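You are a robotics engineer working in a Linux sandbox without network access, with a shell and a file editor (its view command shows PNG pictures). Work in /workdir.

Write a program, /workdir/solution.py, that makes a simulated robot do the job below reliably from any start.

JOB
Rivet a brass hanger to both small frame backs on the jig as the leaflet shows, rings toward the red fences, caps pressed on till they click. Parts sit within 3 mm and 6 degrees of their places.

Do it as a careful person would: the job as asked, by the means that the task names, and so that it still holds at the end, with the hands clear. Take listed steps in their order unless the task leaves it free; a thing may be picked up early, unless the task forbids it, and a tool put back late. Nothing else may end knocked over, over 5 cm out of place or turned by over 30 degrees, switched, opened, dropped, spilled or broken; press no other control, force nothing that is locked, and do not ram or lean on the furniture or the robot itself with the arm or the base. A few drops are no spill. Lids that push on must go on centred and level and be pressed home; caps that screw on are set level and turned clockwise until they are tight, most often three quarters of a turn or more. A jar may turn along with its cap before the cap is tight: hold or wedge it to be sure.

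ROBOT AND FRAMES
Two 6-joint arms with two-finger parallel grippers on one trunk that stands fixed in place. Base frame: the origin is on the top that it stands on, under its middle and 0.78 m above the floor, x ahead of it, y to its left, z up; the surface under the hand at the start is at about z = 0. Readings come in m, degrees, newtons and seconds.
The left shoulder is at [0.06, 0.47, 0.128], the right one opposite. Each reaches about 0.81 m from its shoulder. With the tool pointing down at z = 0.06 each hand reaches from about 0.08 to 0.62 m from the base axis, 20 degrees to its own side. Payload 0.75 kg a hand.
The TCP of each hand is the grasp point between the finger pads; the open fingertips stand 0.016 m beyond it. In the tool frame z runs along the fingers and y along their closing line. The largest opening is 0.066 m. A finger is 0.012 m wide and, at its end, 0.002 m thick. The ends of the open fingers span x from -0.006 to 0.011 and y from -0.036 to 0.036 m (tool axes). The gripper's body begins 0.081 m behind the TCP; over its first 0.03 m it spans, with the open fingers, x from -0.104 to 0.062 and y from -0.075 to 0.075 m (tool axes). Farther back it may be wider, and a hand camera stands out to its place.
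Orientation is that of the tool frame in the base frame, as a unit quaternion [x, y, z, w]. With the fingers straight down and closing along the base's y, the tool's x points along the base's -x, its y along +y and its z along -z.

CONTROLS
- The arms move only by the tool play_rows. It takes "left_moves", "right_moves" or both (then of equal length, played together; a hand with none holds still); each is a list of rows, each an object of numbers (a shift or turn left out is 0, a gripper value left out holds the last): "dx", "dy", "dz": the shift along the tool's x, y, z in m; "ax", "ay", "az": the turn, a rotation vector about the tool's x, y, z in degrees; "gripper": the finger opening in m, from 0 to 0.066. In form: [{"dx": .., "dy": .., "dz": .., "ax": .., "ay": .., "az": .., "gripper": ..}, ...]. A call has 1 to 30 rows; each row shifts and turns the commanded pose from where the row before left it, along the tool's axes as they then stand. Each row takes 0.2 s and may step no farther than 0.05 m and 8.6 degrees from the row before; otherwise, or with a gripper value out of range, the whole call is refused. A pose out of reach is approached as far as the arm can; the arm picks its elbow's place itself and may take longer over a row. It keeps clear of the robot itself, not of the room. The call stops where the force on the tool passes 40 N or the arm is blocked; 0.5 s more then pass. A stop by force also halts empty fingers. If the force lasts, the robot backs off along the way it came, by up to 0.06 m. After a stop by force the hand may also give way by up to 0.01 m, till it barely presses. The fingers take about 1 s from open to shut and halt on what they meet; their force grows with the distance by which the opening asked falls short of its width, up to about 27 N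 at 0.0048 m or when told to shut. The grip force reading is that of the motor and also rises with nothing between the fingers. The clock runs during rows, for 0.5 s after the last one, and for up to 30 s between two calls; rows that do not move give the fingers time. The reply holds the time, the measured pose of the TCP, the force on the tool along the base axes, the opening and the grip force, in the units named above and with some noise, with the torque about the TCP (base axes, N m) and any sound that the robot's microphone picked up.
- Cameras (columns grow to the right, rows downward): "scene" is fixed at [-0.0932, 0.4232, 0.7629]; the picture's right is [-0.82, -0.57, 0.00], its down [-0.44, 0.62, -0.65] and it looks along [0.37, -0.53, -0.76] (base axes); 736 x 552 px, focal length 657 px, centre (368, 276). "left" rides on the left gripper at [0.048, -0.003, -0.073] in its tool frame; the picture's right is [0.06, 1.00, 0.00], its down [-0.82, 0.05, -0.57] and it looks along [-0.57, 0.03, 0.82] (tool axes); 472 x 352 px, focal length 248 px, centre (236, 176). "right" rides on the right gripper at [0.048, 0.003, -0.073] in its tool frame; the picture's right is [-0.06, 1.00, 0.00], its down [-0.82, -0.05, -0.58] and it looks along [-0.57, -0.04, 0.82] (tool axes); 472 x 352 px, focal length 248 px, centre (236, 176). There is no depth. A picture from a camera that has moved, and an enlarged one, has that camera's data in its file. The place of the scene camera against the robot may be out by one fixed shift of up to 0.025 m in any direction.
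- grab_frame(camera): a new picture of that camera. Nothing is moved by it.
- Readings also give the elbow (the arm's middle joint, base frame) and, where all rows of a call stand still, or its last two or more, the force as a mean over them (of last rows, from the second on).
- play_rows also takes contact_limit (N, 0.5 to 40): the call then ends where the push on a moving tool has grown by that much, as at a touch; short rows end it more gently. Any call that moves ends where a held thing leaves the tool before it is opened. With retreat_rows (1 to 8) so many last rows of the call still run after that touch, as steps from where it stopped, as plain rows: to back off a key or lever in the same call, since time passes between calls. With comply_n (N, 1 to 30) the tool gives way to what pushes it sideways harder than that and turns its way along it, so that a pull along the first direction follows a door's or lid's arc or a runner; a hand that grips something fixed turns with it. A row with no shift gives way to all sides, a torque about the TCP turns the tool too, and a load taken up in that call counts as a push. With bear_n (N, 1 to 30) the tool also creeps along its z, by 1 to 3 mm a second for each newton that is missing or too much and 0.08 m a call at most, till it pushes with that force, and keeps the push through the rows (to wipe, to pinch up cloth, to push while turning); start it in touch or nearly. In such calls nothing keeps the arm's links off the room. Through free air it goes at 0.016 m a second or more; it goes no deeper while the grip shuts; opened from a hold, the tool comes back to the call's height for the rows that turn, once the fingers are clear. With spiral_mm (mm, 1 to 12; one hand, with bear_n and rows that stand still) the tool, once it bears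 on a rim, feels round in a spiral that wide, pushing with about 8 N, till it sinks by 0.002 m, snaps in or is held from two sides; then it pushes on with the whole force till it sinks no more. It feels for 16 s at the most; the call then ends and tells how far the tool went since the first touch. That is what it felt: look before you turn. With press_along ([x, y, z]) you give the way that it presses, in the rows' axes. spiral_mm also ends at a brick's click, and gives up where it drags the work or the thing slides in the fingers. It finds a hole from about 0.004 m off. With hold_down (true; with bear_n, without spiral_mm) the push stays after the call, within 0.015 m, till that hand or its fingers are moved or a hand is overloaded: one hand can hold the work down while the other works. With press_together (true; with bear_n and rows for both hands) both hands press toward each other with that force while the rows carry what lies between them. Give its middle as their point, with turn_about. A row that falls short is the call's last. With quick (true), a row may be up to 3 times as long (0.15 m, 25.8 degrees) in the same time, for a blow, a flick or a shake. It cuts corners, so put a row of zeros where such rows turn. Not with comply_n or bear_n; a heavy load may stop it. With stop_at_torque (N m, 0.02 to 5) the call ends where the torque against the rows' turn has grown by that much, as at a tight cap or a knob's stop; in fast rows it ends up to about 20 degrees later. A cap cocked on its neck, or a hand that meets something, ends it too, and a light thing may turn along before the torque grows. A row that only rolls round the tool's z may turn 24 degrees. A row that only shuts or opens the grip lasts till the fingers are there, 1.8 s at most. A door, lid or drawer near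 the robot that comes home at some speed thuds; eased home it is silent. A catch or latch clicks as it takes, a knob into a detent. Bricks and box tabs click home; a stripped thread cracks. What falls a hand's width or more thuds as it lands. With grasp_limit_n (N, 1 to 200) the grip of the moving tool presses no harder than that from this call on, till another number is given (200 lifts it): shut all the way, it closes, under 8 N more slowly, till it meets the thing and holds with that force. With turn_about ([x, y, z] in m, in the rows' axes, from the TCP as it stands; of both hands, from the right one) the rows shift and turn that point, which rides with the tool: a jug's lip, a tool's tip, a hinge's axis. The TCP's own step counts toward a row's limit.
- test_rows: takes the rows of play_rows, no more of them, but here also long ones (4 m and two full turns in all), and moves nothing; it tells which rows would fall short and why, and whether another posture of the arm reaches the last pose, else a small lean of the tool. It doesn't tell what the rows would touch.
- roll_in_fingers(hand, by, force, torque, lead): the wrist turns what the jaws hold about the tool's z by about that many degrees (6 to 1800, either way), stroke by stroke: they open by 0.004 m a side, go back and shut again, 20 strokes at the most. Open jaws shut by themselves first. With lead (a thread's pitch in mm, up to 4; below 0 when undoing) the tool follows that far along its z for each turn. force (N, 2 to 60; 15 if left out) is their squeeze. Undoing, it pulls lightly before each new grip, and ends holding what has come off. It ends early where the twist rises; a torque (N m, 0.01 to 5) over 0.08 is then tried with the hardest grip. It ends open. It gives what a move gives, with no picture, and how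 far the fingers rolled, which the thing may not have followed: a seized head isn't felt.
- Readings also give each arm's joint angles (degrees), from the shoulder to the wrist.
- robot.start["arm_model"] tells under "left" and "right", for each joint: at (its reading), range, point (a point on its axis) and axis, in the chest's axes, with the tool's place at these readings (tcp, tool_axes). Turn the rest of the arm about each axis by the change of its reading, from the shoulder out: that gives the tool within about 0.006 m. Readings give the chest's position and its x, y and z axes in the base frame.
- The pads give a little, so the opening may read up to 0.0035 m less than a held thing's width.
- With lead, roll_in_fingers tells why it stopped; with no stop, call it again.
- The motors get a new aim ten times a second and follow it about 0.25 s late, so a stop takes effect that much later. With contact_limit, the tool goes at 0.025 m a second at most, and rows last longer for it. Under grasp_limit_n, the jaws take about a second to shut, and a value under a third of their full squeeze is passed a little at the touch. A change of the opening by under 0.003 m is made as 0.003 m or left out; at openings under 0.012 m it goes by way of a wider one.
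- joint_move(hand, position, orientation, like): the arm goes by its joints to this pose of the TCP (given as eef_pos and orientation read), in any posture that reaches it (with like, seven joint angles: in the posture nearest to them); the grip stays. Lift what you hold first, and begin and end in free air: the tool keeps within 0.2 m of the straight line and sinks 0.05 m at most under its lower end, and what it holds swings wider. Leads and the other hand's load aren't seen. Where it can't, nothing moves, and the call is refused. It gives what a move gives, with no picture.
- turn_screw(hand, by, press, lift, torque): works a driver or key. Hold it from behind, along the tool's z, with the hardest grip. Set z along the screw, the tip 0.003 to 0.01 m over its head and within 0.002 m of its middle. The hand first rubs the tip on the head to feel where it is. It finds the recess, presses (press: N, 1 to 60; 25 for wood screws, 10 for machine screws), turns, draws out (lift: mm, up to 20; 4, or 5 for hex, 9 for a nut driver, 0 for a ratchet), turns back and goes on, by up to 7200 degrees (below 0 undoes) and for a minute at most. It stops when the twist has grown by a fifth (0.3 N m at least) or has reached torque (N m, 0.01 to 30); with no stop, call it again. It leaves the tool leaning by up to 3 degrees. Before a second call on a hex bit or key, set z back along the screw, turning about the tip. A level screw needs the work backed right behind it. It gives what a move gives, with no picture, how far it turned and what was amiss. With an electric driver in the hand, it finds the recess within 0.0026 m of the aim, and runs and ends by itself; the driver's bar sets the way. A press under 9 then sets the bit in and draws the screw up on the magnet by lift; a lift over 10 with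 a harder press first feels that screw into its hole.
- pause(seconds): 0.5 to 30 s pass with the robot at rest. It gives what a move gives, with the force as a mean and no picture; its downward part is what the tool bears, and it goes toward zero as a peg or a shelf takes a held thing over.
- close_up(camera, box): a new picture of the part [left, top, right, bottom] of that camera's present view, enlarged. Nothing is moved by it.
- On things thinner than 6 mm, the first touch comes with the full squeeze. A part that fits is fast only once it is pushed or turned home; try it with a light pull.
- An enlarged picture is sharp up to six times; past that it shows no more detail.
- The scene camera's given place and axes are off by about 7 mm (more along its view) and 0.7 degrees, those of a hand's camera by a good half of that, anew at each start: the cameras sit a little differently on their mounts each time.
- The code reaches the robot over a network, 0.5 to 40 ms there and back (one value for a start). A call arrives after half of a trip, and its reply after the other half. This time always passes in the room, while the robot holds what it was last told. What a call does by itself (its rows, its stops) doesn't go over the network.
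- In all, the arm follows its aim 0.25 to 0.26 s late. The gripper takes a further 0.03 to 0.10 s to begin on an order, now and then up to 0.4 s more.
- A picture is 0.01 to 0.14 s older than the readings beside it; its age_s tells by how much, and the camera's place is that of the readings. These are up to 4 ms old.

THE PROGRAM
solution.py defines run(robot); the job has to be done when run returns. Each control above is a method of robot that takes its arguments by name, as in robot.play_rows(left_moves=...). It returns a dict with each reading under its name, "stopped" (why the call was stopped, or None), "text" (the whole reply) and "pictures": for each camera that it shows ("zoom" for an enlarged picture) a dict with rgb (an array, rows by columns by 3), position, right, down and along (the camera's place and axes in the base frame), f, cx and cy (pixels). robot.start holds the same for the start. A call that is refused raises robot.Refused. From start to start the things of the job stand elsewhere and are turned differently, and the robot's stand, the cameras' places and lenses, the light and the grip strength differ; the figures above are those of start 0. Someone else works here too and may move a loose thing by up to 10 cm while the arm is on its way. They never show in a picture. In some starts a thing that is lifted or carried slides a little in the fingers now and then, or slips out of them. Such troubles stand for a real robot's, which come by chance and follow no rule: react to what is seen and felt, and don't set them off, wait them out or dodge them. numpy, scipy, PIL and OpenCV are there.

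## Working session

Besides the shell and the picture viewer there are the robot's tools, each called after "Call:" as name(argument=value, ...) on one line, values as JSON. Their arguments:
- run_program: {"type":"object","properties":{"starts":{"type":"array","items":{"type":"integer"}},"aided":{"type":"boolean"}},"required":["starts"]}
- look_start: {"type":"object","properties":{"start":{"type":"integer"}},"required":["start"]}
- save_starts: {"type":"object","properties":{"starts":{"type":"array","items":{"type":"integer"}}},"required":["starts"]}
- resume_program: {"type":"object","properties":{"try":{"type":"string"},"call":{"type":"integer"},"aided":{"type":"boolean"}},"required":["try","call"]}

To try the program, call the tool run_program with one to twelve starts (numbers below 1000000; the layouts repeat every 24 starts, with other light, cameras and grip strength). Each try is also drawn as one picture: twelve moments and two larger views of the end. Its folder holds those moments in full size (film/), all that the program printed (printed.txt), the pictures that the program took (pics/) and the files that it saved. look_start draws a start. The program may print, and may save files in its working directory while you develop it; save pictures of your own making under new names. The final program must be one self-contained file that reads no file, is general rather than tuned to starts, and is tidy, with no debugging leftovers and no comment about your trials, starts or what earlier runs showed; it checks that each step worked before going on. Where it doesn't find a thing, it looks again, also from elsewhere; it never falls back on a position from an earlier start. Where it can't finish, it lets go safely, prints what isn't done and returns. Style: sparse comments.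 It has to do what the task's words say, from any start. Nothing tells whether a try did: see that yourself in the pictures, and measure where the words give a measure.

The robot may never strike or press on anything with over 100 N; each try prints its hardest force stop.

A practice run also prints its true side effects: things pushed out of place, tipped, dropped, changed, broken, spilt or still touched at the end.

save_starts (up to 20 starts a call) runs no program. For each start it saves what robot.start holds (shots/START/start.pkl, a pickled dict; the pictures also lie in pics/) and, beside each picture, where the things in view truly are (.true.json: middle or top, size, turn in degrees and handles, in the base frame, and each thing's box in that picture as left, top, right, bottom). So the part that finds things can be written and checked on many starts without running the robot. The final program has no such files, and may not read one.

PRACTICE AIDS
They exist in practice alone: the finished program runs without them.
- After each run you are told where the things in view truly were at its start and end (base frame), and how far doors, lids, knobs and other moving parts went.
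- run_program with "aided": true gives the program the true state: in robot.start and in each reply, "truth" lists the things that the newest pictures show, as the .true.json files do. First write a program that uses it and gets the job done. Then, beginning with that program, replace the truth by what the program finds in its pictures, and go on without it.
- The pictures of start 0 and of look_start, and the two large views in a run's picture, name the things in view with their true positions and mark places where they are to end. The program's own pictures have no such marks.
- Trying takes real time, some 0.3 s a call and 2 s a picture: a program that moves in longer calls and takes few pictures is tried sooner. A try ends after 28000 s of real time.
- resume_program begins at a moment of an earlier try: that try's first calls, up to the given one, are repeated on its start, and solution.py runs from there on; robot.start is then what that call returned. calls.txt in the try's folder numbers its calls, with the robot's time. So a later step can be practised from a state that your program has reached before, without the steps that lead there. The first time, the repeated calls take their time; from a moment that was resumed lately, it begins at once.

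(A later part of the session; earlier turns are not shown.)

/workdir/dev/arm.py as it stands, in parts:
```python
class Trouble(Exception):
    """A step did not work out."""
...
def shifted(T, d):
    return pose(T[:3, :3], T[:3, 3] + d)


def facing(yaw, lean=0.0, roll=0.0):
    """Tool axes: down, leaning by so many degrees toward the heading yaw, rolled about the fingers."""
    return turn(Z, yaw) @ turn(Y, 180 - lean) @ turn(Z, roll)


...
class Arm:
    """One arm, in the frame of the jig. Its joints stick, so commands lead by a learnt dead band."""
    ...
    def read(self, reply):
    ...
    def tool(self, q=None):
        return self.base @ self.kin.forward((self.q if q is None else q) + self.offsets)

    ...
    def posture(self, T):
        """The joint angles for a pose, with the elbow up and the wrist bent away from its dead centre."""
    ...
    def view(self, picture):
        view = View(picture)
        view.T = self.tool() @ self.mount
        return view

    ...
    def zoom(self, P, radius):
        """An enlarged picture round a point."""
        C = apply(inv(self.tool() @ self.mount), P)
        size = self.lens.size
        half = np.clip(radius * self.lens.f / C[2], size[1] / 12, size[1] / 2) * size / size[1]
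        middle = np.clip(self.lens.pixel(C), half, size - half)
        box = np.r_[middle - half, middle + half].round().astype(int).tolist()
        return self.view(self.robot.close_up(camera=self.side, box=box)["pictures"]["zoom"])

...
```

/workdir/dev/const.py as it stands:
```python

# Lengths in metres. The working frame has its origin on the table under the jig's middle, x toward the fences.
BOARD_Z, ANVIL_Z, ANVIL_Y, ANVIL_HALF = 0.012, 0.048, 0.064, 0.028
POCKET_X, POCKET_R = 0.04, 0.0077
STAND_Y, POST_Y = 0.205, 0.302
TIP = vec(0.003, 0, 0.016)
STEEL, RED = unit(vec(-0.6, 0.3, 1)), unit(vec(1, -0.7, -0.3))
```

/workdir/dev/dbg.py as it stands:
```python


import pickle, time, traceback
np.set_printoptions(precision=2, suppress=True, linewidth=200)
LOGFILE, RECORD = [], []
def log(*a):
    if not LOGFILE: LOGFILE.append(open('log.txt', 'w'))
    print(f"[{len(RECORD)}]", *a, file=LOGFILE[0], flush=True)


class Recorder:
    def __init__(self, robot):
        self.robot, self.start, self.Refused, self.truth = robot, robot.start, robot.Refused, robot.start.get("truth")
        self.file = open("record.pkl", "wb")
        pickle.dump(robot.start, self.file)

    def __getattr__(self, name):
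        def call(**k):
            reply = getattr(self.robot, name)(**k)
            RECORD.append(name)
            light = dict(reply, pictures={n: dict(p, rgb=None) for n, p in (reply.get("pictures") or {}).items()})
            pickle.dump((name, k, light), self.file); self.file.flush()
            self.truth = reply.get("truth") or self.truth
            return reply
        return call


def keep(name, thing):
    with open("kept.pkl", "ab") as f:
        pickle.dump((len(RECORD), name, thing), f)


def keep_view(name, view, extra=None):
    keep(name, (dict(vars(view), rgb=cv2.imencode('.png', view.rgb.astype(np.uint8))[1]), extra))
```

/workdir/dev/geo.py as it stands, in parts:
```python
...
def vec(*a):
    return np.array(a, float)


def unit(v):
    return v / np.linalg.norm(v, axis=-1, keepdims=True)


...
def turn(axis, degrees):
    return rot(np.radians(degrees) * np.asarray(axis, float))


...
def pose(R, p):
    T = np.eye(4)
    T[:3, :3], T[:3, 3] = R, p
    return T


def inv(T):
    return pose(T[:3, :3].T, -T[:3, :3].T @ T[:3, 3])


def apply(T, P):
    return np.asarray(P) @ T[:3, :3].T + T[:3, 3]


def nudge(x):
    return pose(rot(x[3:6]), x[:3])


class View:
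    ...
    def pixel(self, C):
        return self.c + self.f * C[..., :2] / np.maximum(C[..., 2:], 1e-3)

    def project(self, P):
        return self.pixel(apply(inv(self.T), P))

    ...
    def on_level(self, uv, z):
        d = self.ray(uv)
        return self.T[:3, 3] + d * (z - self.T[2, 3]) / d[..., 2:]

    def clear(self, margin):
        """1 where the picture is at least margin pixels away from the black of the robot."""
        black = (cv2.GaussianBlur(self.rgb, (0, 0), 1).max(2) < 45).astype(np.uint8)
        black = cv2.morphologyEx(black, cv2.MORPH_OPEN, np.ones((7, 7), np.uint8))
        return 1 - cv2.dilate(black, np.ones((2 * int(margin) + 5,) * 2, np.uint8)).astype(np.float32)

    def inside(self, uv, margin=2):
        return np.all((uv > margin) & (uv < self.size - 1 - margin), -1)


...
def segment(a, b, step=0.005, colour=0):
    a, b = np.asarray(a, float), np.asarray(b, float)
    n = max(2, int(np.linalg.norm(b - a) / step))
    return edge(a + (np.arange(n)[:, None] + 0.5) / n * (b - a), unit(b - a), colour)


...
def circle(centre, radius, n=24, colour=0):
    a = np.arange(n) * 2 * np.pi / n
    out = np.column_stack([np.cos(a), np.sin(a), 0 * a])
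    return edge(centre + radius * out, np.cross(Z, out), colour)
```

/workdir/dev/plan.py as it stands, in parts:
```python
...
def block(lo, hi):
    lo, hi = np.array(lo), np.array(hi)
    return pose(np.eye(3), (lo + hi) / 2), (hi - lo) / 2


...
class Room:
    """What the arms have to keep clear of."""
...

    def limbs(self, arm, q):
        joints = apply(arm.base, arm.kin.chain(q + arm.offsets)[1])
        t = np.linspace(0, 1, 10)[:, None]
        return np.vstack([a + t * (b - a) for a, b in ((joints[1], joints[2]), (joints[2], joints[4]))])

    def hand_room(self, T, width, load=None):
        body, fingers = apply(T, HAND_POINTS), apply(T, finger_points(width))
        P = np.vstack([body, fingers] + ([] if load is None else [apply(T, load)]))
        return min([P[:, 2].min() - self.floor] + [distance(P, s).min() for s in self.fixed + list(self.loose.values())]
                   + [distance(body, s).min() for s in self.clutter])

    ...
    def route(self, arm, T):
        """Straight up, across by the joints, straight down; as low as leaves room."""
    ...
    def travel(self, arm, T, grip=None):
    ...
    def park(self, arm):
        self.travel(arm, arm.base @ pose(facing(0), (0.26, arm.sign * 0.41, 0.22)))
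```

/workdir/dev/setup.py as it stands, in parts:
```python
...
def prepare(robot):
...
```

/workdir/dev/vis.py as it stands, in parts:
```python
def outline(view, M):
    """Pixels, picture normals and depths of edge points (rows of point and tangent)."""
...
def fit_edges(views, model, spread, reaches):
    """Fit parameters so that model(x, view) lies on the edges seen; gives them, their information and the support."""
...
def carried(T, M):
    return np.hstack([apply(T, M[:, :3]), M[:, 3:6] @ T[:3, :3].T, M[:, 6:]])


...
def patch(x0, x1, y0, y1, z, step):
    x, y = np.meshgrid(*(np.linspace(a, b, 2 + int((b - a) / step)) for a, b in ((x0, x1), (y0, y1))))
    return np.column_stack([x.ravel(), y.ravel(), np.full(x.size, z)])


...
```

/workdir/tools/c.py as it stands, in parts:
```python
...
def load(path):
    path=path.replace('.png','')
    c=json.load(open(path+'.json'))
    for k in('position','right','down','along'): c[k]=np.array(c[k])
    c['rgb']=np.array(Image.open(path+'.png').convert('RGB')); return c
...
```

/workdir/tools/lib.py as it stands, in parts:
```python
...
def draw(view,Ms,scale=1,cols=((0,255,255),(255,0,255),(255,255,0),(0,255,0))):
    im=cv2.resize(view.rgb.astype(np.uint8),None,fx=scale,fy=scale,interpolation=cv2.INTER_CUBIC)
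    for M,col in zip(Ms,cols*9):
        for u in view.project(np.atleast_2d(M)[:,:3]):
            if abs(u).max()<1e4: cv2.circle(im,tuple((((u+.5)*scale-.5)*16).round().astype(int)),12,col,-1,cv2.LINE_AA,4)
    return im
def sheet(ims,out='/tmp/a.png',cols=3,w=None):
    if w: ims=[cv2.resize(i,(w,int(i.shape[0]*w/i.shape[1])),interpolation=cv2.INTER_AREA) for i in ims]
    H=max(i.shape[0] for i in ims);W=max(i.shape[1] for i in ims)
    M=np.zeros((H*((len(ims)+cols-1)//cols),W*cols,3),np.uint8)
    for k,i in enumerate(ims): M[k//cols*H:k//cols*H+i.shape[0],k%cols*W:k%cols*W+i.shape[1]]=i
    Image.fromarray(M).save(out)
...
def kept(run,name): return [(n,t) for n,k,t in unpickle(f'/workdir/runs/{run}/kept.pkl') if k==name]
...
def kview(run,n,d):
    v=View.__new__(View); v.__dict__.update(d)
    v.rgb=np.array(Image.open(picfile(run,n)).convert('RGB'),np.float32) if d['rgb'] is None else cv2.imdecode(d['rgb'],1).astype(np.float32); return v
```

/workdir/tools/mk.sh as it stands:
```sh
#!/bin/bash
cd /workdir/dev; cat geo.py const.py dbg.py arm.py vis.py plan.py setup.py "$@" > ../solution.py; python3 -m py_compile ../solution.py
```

View /tmp/a.png

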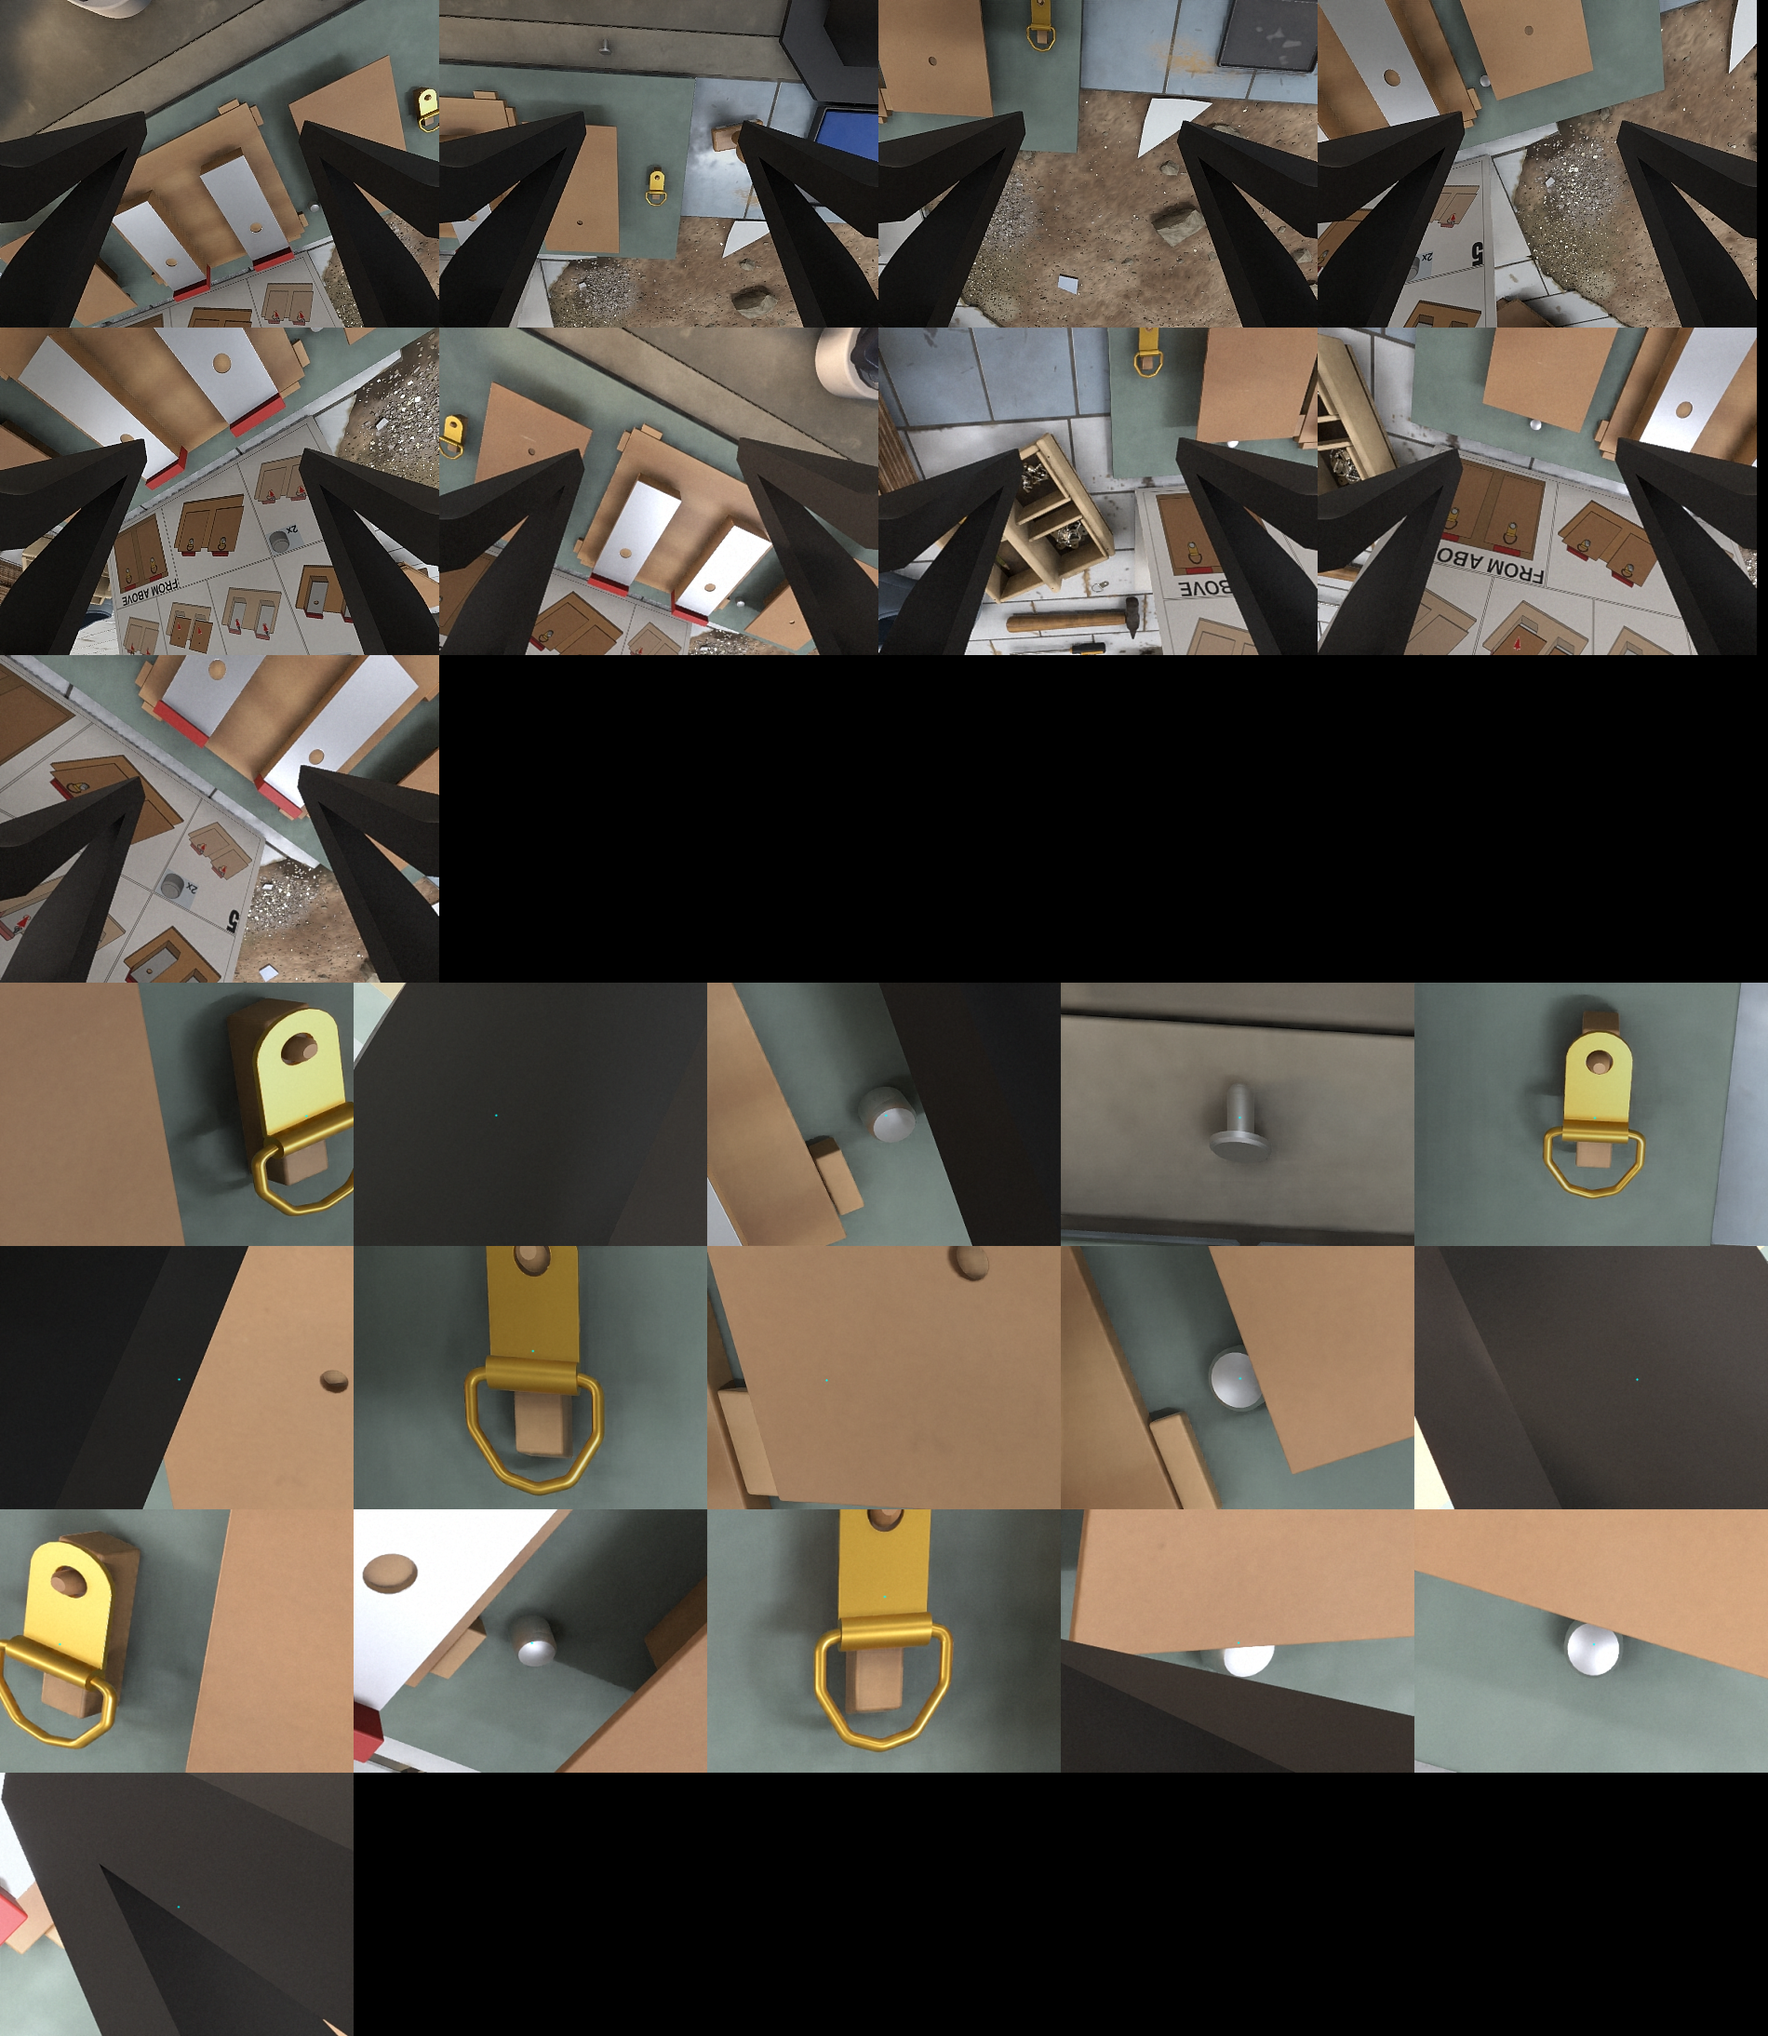

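```bash
cd /workdir; cat >> tools/lib.py <<'E'
def offline(s,jx=None):
    class Rb: start=pickle.load(open(f'/workdir/shots/{s}/start.pkl','rb'))
    room=Room([Arm(Rb,'left'),Arm(Rb,'right')])
    for a in room.arms:
        a.base=pose(np.eye(3),(-(jx or (0.335 if s in(7,9,12,19) else 0.285)),0.06,0))
        a.q=a.posture(a.base @ pose(facing(0), (0.26, a.sign * 0.41, 0.22)))
    return room
keep=lambda *a:None
keep_view=keep
E
cat > /tmp/t5.py <<'E'
import os; os.environ['MODS']='geo const arm vis plan'
exec(open('/workdir/tools/lib.py').read())
for s in (0,7):
  room=offline(s)
  print(np.degrees(room.arms[0].kin.limits).T)
  for arm in room.arms:
    for cy,name in ((STAND_Y,'stand'),(ANVIL_Y,'anvil')):
      for gy in (0.035,0,-0.035):
        out=[]
        for h in range(-75,76,15):
          best=''
          for roll in (90,-90):
            T=pose(facing(h,80,roll),(0,0,0)); P=vec(-0.075,arm.sign*cy+gy,0.074); T[:3,3]=P-T[:3,:3]@TIP
            q=arm.posture(T)
            best+=('  -' if q is None else '%3d'%min(99,max(-9,room.room(arm,q,0.055)*1e3)))
          out.append(f'{h}:{best}')
        print(s,arm.side,name,'%6.3f'%gy,' |'.join(out))
E
python3 /tmp/t5.py
```

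```text
[[-175. -104.    2. -175. -105. -175.]
 [ 175.   70.  178.  175.  126.  175.]]
0 left stand  0.035 -75: -9 -9 |-60:  -  - |-45:  4 -5 |-30: 16 15 |-15: 16 16 |0: 16 16 |15: 16 16 |30:  6 10 |45: -2 -4 |60:  0  2 |75:  -  -
0 left stand  0.000 -75: -6 -6 |-60:  4 -3 |-45:  4 -3 |-30: 16 15 |-15: 16 16 |0: 12 16 |15: 10 13 |30: -9 -9 |45: -7 -9 |60:  -  - |75:  -  -
0 left stand -0.035 -75: -1 -4 |-60:  4  2 |-45:  4  4 |-30: 16 15 |-15:  5 16 |0: -4 16 |15: -9 -9 |30: -9 -9 |45: -7 -9 |60:  -  - |75:  -  -
0 left anvil  0.035 -75:  -  - |-60:  4  4 |-45:  3  4 |-30: -9 15 |-15: -9 -5 |0: -9 -9 |15: -9 -9 |30: -9 -9 |45:  -  - |60:  -  - |75:  -  -
0 left anvil  0.000 -75:  -  - |-60:  4  4 |-45: -9  4 |-30: -9 10 |-15: -9 -9 |0: -9 -9 |15: -9 -9 |30: -9 -9 |45:  -  - |60:  -  - |75:  -  -
0 left anvil -0.035 -75:  -  - |-60: -6  1 |-45: -9  4 |-30: -9 -9 |-15: -9 -9 |0: -9 -9 |15: -9 -9 |30:  -  - |45:  -  - |60:  -  - |75:  -  -
0 right stand  0.035 -75: -2  - |-60: -2 -2 |-45:  4  4 |-30: 12 12 |-15: 16 16 |0: 16 16 |15: 11 16 |30:  1 16 |45:  -  - |60:  -  - |75:  4 -3
0 right stand  0.000 -75: -2 -2 |-60: -2 -2 |-45:  4  4 |-30: 16 15 |-15: 16 16 |0: 16 16 |15: -9 16 |30: -9  5 |45:  -  - |60:  -  - |75:  0  -
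0 right stand -0.035 -75:  0  0 |-60:  2  0 |-45:  4  4 |-30: 16 15 |-15: 16 16 |0: -9 16 |15: -9  9 |30:  -  - |45:  -  - |60:  -  - |75: -9 -9
0 right anvil  0.035 -75:  -  - |-60:  -  - |-45: -9 -7 |-30: -9 -9 |-15: -9 -9 |0: -2 -6 |15: 15 -9 |30: 12  9 |45:  4  4 |60:  1  2 |75:  0  1
0 right anvil  0.000 -75:  -  - |-60:  -  - |-45: -9 -8 |-30: -9 -9 |-15: -3 -8 |0: 16  0 |15: 15 13 |30: 12 12 |45:  4  4 |60:  4  4 |75:  4  4
0 right anvil -0.035 -75:  -  - |-60:  -  - |-45: -9 -7 |-30: -9 -9 |-15: 15 15 |0: 16 16 |15: 16 16 |30: 15 15 |45:  4  4 |60:  -  4 |75:  4  4
[[-175. -104.    2. -175. -105. -175.]
 [ 175.   70.  178.  175.  126.  175.]]
7 left stand  0.035 -75: -9 -9 |-60:  1 -5 |-45:  4 -5 |-30: 16 15 |-15: 16 16 |0: 16 16 |15: 16 16 |30: 15 16 |45:  4  4 |60:  0  2 |75:  -  -
7 left stand  0.000 -75: -6 -6 |-60:  -  - |-45:  4 -3 |-30: 16 15 |-15: 16 16 |0: 16 16 |15: 16 16 |30: 15 15 |45:  4  4 |60:  -  - |75:  -  -
7 left stand -0.035 -75: -1 -4 |-60:  -  - |-45:  4  4 |-30: 16 15 |-15: 16 16 |0: 16 16 |15:  6  9 |30:  7  4 |45:  4  4 |60:  -  - |75:  -  -
7 left anvil  0.035 -75:  4  4 |-60:  4  - |-45:  4  4 |-30: 15 15 |-15: 16 16 |0: -9 -6 |15: -9 -9 |30:  6  3 |45:  -  - |60:  -  - |75:  -  -
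7 left anvil  0.000 -75:  4  4 |-60:  4  4 |-45:  4  4 |-30: 12 12 |-15:  6 10 |0: -9 -9 |15: -9 -9 |30:  5  2 |45:  -  - |60:  -  - |75:  -  -
7 left anvil -0.035 -75:  1  0 |-60:  2  1 |-45:  4  4 |-30: 12 12 |-15: -9 -8 |0: -9 -9 |15: -9 -9 |30:  -  - |45:  -  - |60:  -  - |75:  -  -
7 right stand  0.035 -75: -2 -2 |-60: -2 -2 |-45:  4  4 |-30: 12 12 |-15: 16 16 |0: 16 16 |15: 16 16 |30: 16 16 |45:  4  4 |60:  4  4 |75:  4  4
7 right stand  0.000 -75: -2 -2 |-60: -2 -2 |-45:  4  4 |-30: 16 15 |-15: 16 16 |0: 16 16 |15:  3 16 |30: -1 16 |45:  -  - |60:  4  - |75:  4  4
7 right stand -0.035 -75:  0  0 |-60:  2  0 |-45:  4  4 |-30: 16 15 |-15: 16 16 |0: -9 16 |15: -9 16 |30:  -  - |45:  -  - |60:  4  - |75:  4 -9
7 right anvil  0.035 -75:  -  - |-60:  -  - |-45:  4  4 |-30:  4  6 |-15: -4 -6 |0: 16 16 |15: 15 15 |30: 12 12 |45:  4  4 |60:  -  - |75:  0  1
7 right anvil  0.000 -75:  -  - |-60:  -  - |-45:  4  4 |-30:  7  8 |-15: 15 15 |0: 16 16 |15: 15 15 |30: 12 12 |45:  4  4 |60:  -  - |75:  4  4
7 right anvil -0.035 -75:  -  - |-60: -2 -2 |-45:  4  4 |-30: 12 12 |-15: 15 15 |0: 16 16 |15: 16 16 |30: 16 15 |45:  4  4 |60:  -  - |75:  4  4
```

```bash
cd /workdir; cat > dev/shapes.py <<'E'


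class Turned:
    """A part with a round outline; profile lists radius and height from its foot up."""

    def __init__(self, name, profile, waist, lying):
        self.name, self.profile = name, np.array(profile) / 1000
        self.waist, self.lying = waist, lying
        self.height = self.profile[-1, 1]
        self.middle, self.radius = vec(0, 0, self.height / 2), 0.011
        self.rims = np.vstack([circle(vec(0, 0, z), r, int(6 + 3000 * r)) for r, z in self.profile])

    def edges(self, T, eye):
        eye, rows = apply(inv(T), eye), [self.rims]
        rho, toward = np.hypot(*eye[:2]), np.arctan2(eye[1], eye[0])
        for (r0, z0), (r1, z1) in zip(self.profile, self.profile[1:]):
            ratio = (r0 + (eye[2] - z0) * (r1 - r0) / (z1 - z0)) / rho if z1 - z0 > 0.004 else 1
            for a in (toward + np.arccos(ratio), toward - np.arccos(ratio)) if abs(ratio) < 0.999 else ():
                out = vec(np.cos(a), np.sin(a), 0)
                rows.append(segment(r0 * out + z0 * Z, r1 * out + z1 * Z, 0.001 / np.hypot(rho, 0.02) * np.linalg.norm(eye)))
        M = np.vstack(rows)
        ray = M[:, None, :3] + np.geomspace(3e-4, 0.016, 12)[:, None] * unit(eye - M[:, None, :3])
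        solid = self.profile[np.argmin(self.profile[:, 1]):]
        within = np.interp(ray[..., 2], solid[:, 1], solid[:, 0], -1, -1) - np.hypot(ray[..., 0], ray[..., 1])
        return carried(T, M[within.max(1) < 3e-5])

    def rests(self):
        """The poses in which it can lie at the origin."""
        tilts = [(self.lying, a) for a in range(0, 360, 15)] + [(0, 0)] + [(180, 0)] * (self.lying == 90)
        return [self.resting(turn(Z, a) @ turn(Y, tilt)) for tilt, a in tilts]

    def resting(self, R):
        return pose(R, -R @ self.middle * (1, 1, 0) - (self.rims[:, :3] @ R[2]).min() * Z)


RIVET = Turned("rivet", [(7, 0), (7, 1.5), (3, 1.5), (3, 12.3), (1.8, 14.5)], 0.006, 110)
CAP = Turned("cap", [(3.2, 1e-3), (7, 0), (7, 7.5), (5.5, 9.5)], 0.014, 90)


def grain(view, size):
    """The view at about size metres a pixel, and its edge directions as a field of doubled angles."""
    small = copy.copy(view)
    small.size = np.round(view.size * min(1, size))
    k = small.size[0] / view.size[0]
    small.f, small.c = view.f * k, (view.c + 0.5) * k - 0.5
    image = cv2.GaussianBlur(cv2.resize(view.rgb, tuple(small.size.astype(int)), interpolation=cv2.INTER_AREA), (0, 0), 0.8)
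    gx, gy = (cv2.Sobel(image, cv2.CV_32F, *d) / 8 for d in ((1, 0), (0, 1)))
    field = np.dstack([(gx * gx - gy * gy).sum(2), (2 * gx * gy).sum(2)])
    field /= (gx * gx + gy * gy).sum(2)[..., None] + 12
    field *= cv2.resize(view.clear(2), field.shape[1::-1])[..., None]
    return small, cv2.GaussianBlur(field, (0, 0), 0.7)


def match(view, shape, anchors, rests, span):
    """For each anchor, the rest and shift within span whose outline best follows the picture's edges."""
    depth = np.median(apply(inv(view.T), anchors)[:, 2])
    small, field = grain(view, depth / view.f / (shape.radius / 22))
    pad = 200
    field = np.pad(field, ((pad, pad), (pad, pad), (0, 0)))
    found = []
    for P in anchors:
        n = min(50, int(span * small.f / apply(inv(view.T), P)[2]) + 1)
        windows = np.lib.stride_tricks.sliding_window_view(field, (2 * n + 1,) * 2, (0, 1))
        best = (-1,)
        for rest in rests:
            T = shifted(rest, P)
            uv, normal, _ = outline(small, shape.edges(T, view.T[:3, 3]))
            u, v = np.clip(np.round(uv).astype(int) + pad - n, 0, np.array(windows.shape[1::-1]) - 1).T
            weight = np.column_stack([normal[:, 0] ** 2 - normal[:, 1] ** 2, 2 * normal.prod(1)]).astype(np.float32)
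            score = np.tensordot(weight, windows[v, u], 2) / len(u)
            if score.max() > best[0]:
                C = apply(T, shape.middle)
                shift = np.array(np.unravel_index(score.argmax(), score.shape))[::-1] - n
                best = score.max(), shifted(T, small.on_level(small.project(C) + shift, C[2]) - C)
        found.append(best)
    return sorted(found, key=lambda f: -f[0])


def refine(views, shape, T, spread, reaches):
    """Fit a part's pose to the pictures; spread is how far it may shift and turn about its middle."""
    C = apply(T, shape.middle)
    change = lambda x: pose(np.eye(3), C) @ nudge(x) @ pose(np.eye(3), -C)
    support = count = 0
    for stage in (reaches[:-2], reaches[-2:]):
        edges = {id(v): shape.edges(T, v.T[:3, 3]) for v in views}
        x, _, support, count = fit_edges(views, lambda x, v: carried(change(x), edges[id(v)]), spread, stage)
        T = change(x) @ T
    return T, support, count / sum(map(len, edges.values()))
E
sed -i '1i import copy\n' dev/geo.py
cat > /tmp/t6.py <<'E'
import os; os.environ['MODS']='geo const arm vis plan shapes'
exec(open('/workdir/tools/lib.py').read())
import time
run='009_start0'
ims=[]
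for n,(d,(o,P)) in kept(run,'part'):
    if n not in (50,53,62,128,135): continue
    v=kview(run,n,d)
    for shape in (RIVET,CAP):
        t=time.time()
        A=vec(P[0]+0.004,P[1]-0.003,0.012 if P[2]>0.012 else 0)
        s,T=match(v,shape,[A],shape.rests(),0.015)[0]
        T2,sup,cnt=refine([v],shape,T,[.002,.002,.001,.02,.02,.2],(6,4,3,2,2))
        print(n,o['name'],shape.name,round(s,2),round(sup,2),round(cnt,2),(apply(T2,shape.middle)-P)*1e3,T2[:3,2],round(time.time()-t,2))
        u=v.project(P).astype(int)*3; im=draw(v,[shape.edges(T2,v.T[:3,3])],3); ims.append(im[u[1]-190:u[1]+190,u[0]-190:u[0]+190])
sheet(ims,cols=5)
for n,(d,e) in kept(run,'survey'):
    v=kview(run,n,d)
    G=patch(-0.25,0.2,-0.45,0.45,0.006,0.05); G=G[v.inside(v.project(G),0)&(np.linalg.norm(G-v.T[:3,3],axis=1)<0.38)]
    for shape in (RIVET,CAP):
        t=time.time(); f=match(v,shape,G,shape.rests(),0.027)
        print(n,shape.name,len(G),round(time.time()-t,1),[(round(float(s),2),*map(int,apply(T,shape.middle)[:2]*1e3)) for s,T in f[:4]])
E
python3 /tmp/t6.py
```

```text
50 rivet cap rivet 0.39 0.28 0.27 [ 6.32 -1.67 -0.4 ] [ 0.91 -0.25 -0.34] 0.12
50 rivet cap cap 0.53 0.63 0.63 [ 12.66 -19.76   2.15] [-0.    1.    0.04] 0.1
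53 press rivet rivet 0.38 0.34 0.34 [ 0.04 -3.85 -0.45] [ 0.17 -0.93 -0.33] 0.09
53 press rivet cap 0.43 0.32 0.32 [-1.47 -4.2   1.89] [ 0.01 -1.    0.02] 0.09
62 rivet cap rivet 0.56 0.32 0.32 [ 1.26 -2.65  2.15] [ 0.01 -0.    1.  ] 0.09
62 rivet cap cap 0.51 0.21 0.21 [ 0.41 -1.43 -0.18] [-0.02 -0.01  1.  ] 0.09
128 rivet cap rivet 0.58 0.48 0.45 [-0.21 -0.34 -0.42] [ 0.51  0.79 -0.34] 0.11
128 rivet cap cap 0.52 0.36 0.34 [-1.28 -3.03 -0.2 ] [-0.    0.01 -1.  ] 0.09
135 rivet cap rivet 0.36 0.28 0.28 [ 1.39  3.8  -0.39] [-0.47  0.81 -0.34] 0.09
135 rivet cap cap 0.57 0.35 0.35 [-0.12 -0.03 -0.67] [-0.01 -0.    1.  ] 0.09
47 rivet 59 0.8 [(0.56, -9, 318), (0.54, -51, -68), (0.54, -51, 36), (0.53, -84, 246)]
47 cap 59 0.8 [(0.58, -78, 124), (0.57, -12, 313), (0.57, -87, 125), (0.57, 41, 94)]
52 rivet 54 0.7 [(0.51, -105, 428), (0.51, -59, 361), (0.49, -85, 237), (0.49, -6, 298)]
52 cap 54 0.7 [(0.66, -13, 302), (0.61, -11, 301), (0.6, -107, 99), (0.57, -107, 94)]
57 rivet 39 0.5 [(0.52, 41, 244), (0.49, 36, 244), (0.49, 14, 298), (0.49, 125, 427)]
57 cap 39 0.5 [(0.57, 15, 300), (0.52, 86, 344), (0.5, 63, 380), (0.5, 85, 344)]
61 rivet 46 0.6 [(0.53, 152, 124), (0.51, 146, 98), (0.48, 152, 148), (0.46, 71, 124)]
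61 cap 46 0.6 [(0.58, 36, 43), (0.54, 38, 45), (0.48, 63, 348), (0.47, 221, 66)]
64 rivet 41 0.6 [(0.52, 48, 59), (0.51, 123, -129), (0.51, 119, -71), (0.5, 239, 128)]
64 cap 41 0.6 [(0.68, 47, 59), (0.56, 84, 124), (0.55, 108, -50), (0.55, 91, 125)]
125 rivet 59 0.8 [(0.65, 76, -55), (0.56, -9, -317), (0.54, -54, 66), (0.53, -84, -238)]
125 cap 59 0.9 [(0.66, 71, -57), (0.6, 3, -96), (0.59, -11, -312), (0.58, 58, -96)]
130 rivet 39 0.5 [(0.55, 76, -244), (0.5, 151, -328), (0.5, 41, -245), (0.5, 150, -328)]
130 cap 39 0.6 [(0.64, 11, -299), (0.57, 97, -439), (0.54, 68, -409), (0.53, 90, -444)]
134 rivet 47 0.7 [(0.61, 153, -329), (0.6, 147, -124), (0.58, 35, -38), (0.58, 152, -329)]
134 cap 47 0.7 [(0.75, 37, -43), (0.67, 38, -43), (0.65, 69, -392), (0.6, 101, -198)]
137 rivet 45 0.6 [(0.6, 146, 49), (0.59, 171, -85), (0.59, 36, 80), (0.58, 151, 143)]
137 cap 45 0.7 [(0.79, 37, 80), (0.73, 36, 80), (0.66, 227, -157), (0.63, 38, -65)]
```

View /tmp/a.png

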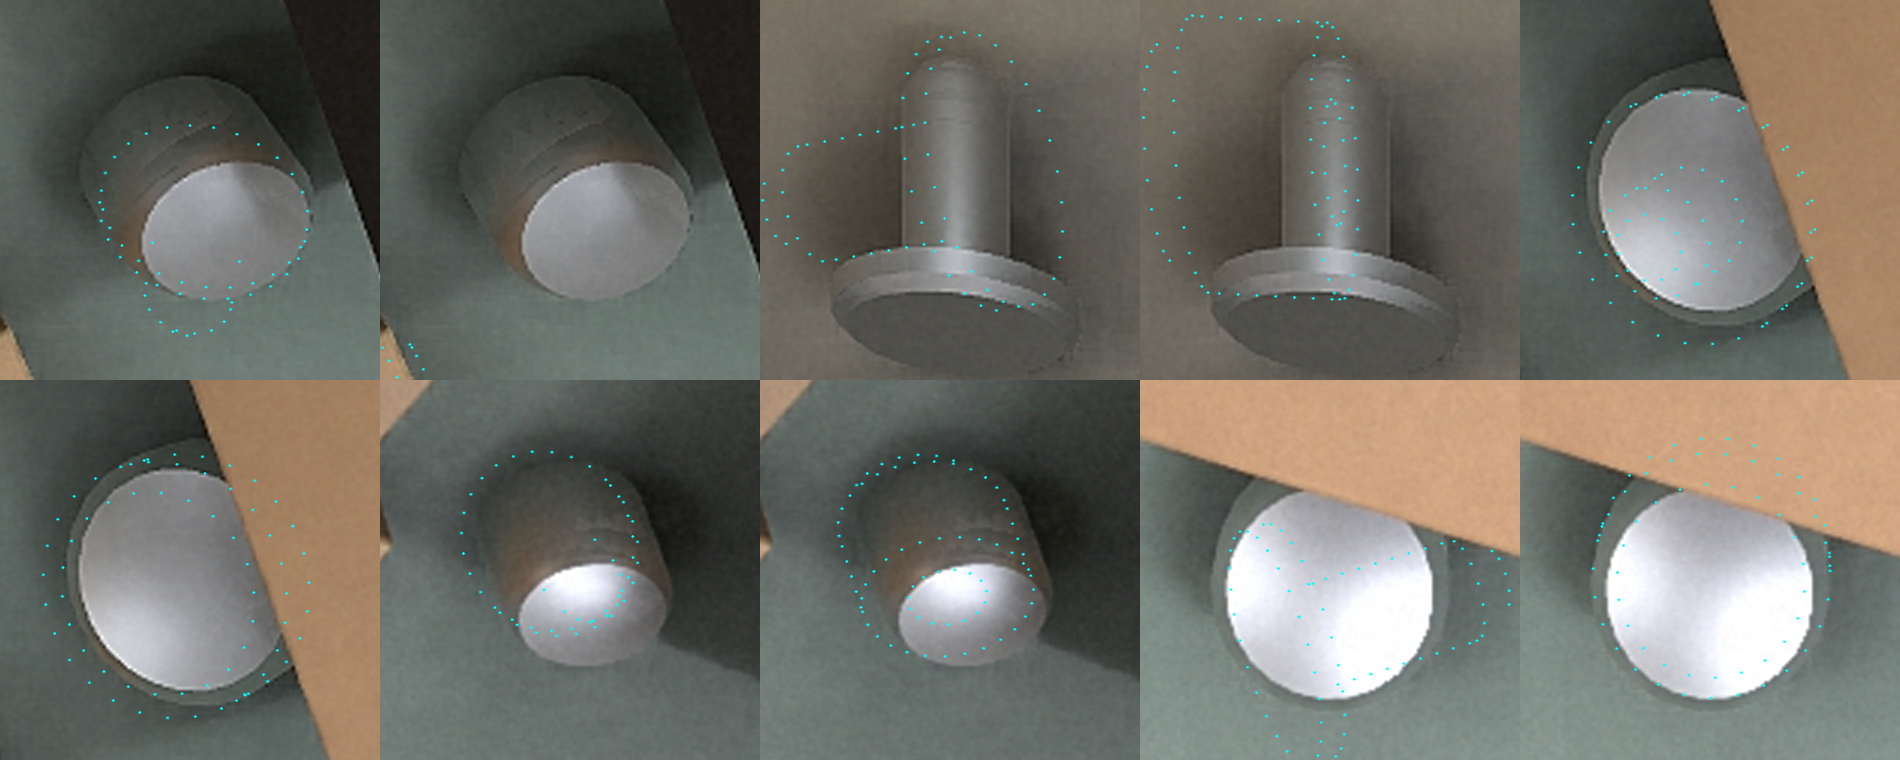

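```bash
cd /workdir; python3 - <<'E'
p=open('/workdir/dev/plan.py').read()
p=p.replace('''    def limbs(self''','''    def solids(self):
        return self.fixed + list(self.loose.values())

    def level(self, P):
        """The height of whatever lies at these places."""
        z = np.zeros(np.shape(P)[:-1])
        for T, half in self.solids():
            over = np.all(np.abs(apply(inv(T), P * vec(1, 1, 0) + T[2, 3] * Z)[..., :2]) < half[:2], -1)
            z = np.where(over, np.maximum(z, T[2, 3] + half[2]), z)
        return z

    def in_sight(self, eye, P):
        seen = np.ones(len(P), bool)
        for T, half in self.solids():
            a, b = apply(inv(T), P), apply(inv(T), eye)
            t = (np.stack([-half, half])[:, None] - a) / (b - a + 1e-12)
            seen &= np.maximum(t.min(0).max(1), 0) > np.minimum(t.max(0).min(1), 1)
        return seen

    def limbs(self''')
p=p.replace("for s in self.fixed + list(self.loose.values())]","for s in self.solids()]")
open('/workdir/dev/plan.py','w').write(p)
a=open('/workdir/dev/arm.py').read()
a=a.replace('''        box = np.r_[middle - half, middle + half].round().astype(int).tolist()
        return self.view(''','''        return self.enlarge(np.r_[middle - half, middle + half])

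    def enlarge(self, box):
        box = np.round(box).astype(int).tolist()
        return self.view(''')
open('/workdir/dev/arm.py','w').write(a)
E
cat > dev/search.py <<'E'


class Survey:
    """Looks over the bench bit by bit, always where most of the likely places are still unseen."""

    def __init__(self, room, likely):
        self.room = room
        P = patch(-0.27, 0.27, -0.49, 0.49, 0, 0.0125)
        P[:, 2] = room.level(P) + 0.005
        self.cells = P[P[:, 2] < 0.07]
        self.weight = likely(self.cells) * np.where(self.cells[:, 2] < 0.02, 1, 0.1)
        self.barred = set()

    def covered(self, arm, camera, sight):
        C = apply(inv(camera), self.cells)
        u, v = (arm.lens.pixel(C) / arm.lens.size).T
        return sight & (np.abs(u - 0.5) < 0.47) & (v > 0.04) & (v < np.where(np.abs(u - 0.5) < 0.13, 0.46, 0.31))

    def next(self, arm):
        options = []
        for eye in patch(-0.2, 0.16, -0.4, 0.4, 0.26, 0.055):
            if arm.sign * eye[1] < -0.06:
                continue
            away = np.linalg.norm((self.cells - eye)[:, :2], axis=1)
            sight = (away < 0.2) & self.room.in_sight(eye, self.cells)
            for yaw in range(0, 360, 45):
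                for lean in (-10, 10):
                    T = pose(facing(yaw, lean), eye - facing(yaw, lean) @ arm.mount[:3, 3])
                    key = (arm.side, *eye, yaw, lean)
                    if key not in self.barred:
                        options.append((self.weight @ self.covered(arm, T @ arm.mount, sight), key, T, sight))
        for _, key, T, sight in sorted(options, key=lambda o: -o[0]):
            self.barred.add(key)
            q = arm.posture(T)
            if q is not None and self.room.room(arm, q) > 0.025 and self.room.route(arm, T) is not None:
                self.room.travel(arm, T, grip=OPEN)
                self.weight[self.covered(arm, arm.tool() @ arm.mount, sight)] *= 0.02
                w, h = arm.lens.size / 2
                return [arm.enlarge((x, 0, x + w * 1.06, h * 1.06)) for x in (0, w * 0.94)]
        raise Trouble(f"the {arm.side} hand has nowhere left to look from")
E
cat >> dev/const.py <<'E'
OPEN = 0.066
E
cat >> dev/dbg.py <<'E'


KNOWN = {}
def true_things(robot, *names):
    jig = np.array([o for o in robot.start["truth"] if o["name"] == "riveting jig"][0]["centre"]) * (1, 1, 0)
    for o in robot.start["truth"] * (not KNOWN) + robot.truth:
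        KNOWN[o["name"], tuple(np.round(o["centre"], 2))] = o
    return [(o, np.array(o["centre"]) - jig) for o in KNOWN.values() if o["name"] in names]
E
cat > dev/x3.py <<'E'


def run(robot):
    robot = Recorder(robot)
    room = prepare(robot)
    for s in (-1, 1):
        room.loose[s] = block((-0.09, s * STAND_Y - 0.05, 0.048), (0.09, s * STAND_Y + 0.05, 0.051))
    for arm in room.arms:
        s = arm.sign
        survey = Survey(room, lambda P: (s * P[:, 1] > -0.02) * np.where((np.abs(P[:, 0]) < 0.19) & (np.abs(P[:, 1]) < 0.42), 1, 0.1))
        total = survey.weight.sum()
        for k in range(7):
            t = time.time()
            views = survey.next(arm)
            log("survey", arm.side, views[0].T[:3, 3], survey.weight.sum() / total, time.time() - t)
            for v in views:
                keep_view("survey", v, true_things(robot, "press rivet", "rivet cap"))
            for o, P in true_things(robot, "press rivet", "rivet cap"):
                if any(v.inside(v.project(P), 10) for v in views) and room.in_sight(views[0].T[:3, 3], P[None]):
                    keep_view("part", arm.zoom(P, 0.02), (o, P))
        for o, P in true_things(robot, "press rivet", "rivet cap", "brass hanger"):
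            if s * P[1] > 0:
                n = 0
                for yaw in np.random.default_rng(1).permutation(range(0, 360, 30)):
                    T = pose(facing(yaw), P + (0, 0, 0.06))
                    q = arm.posture(T)
                    if n < 2 and q is not None and room.room(arm, q) > 0.008 and room.in_sight((T @ arm.mount)[:3, 3], P[None] + 0.002 * Z) and room.route(arm, T) is not None:
                        room.travel(arm, T)
                        keep_view("close", arm.zoom(P, 0.014 if "rivet" in o["name"] else 0.03), (o, P))
                        n += 1
        room.park(arm)
E
tools/mk.sh shapes.py search.py x3.py
```

```text
(no output)
```

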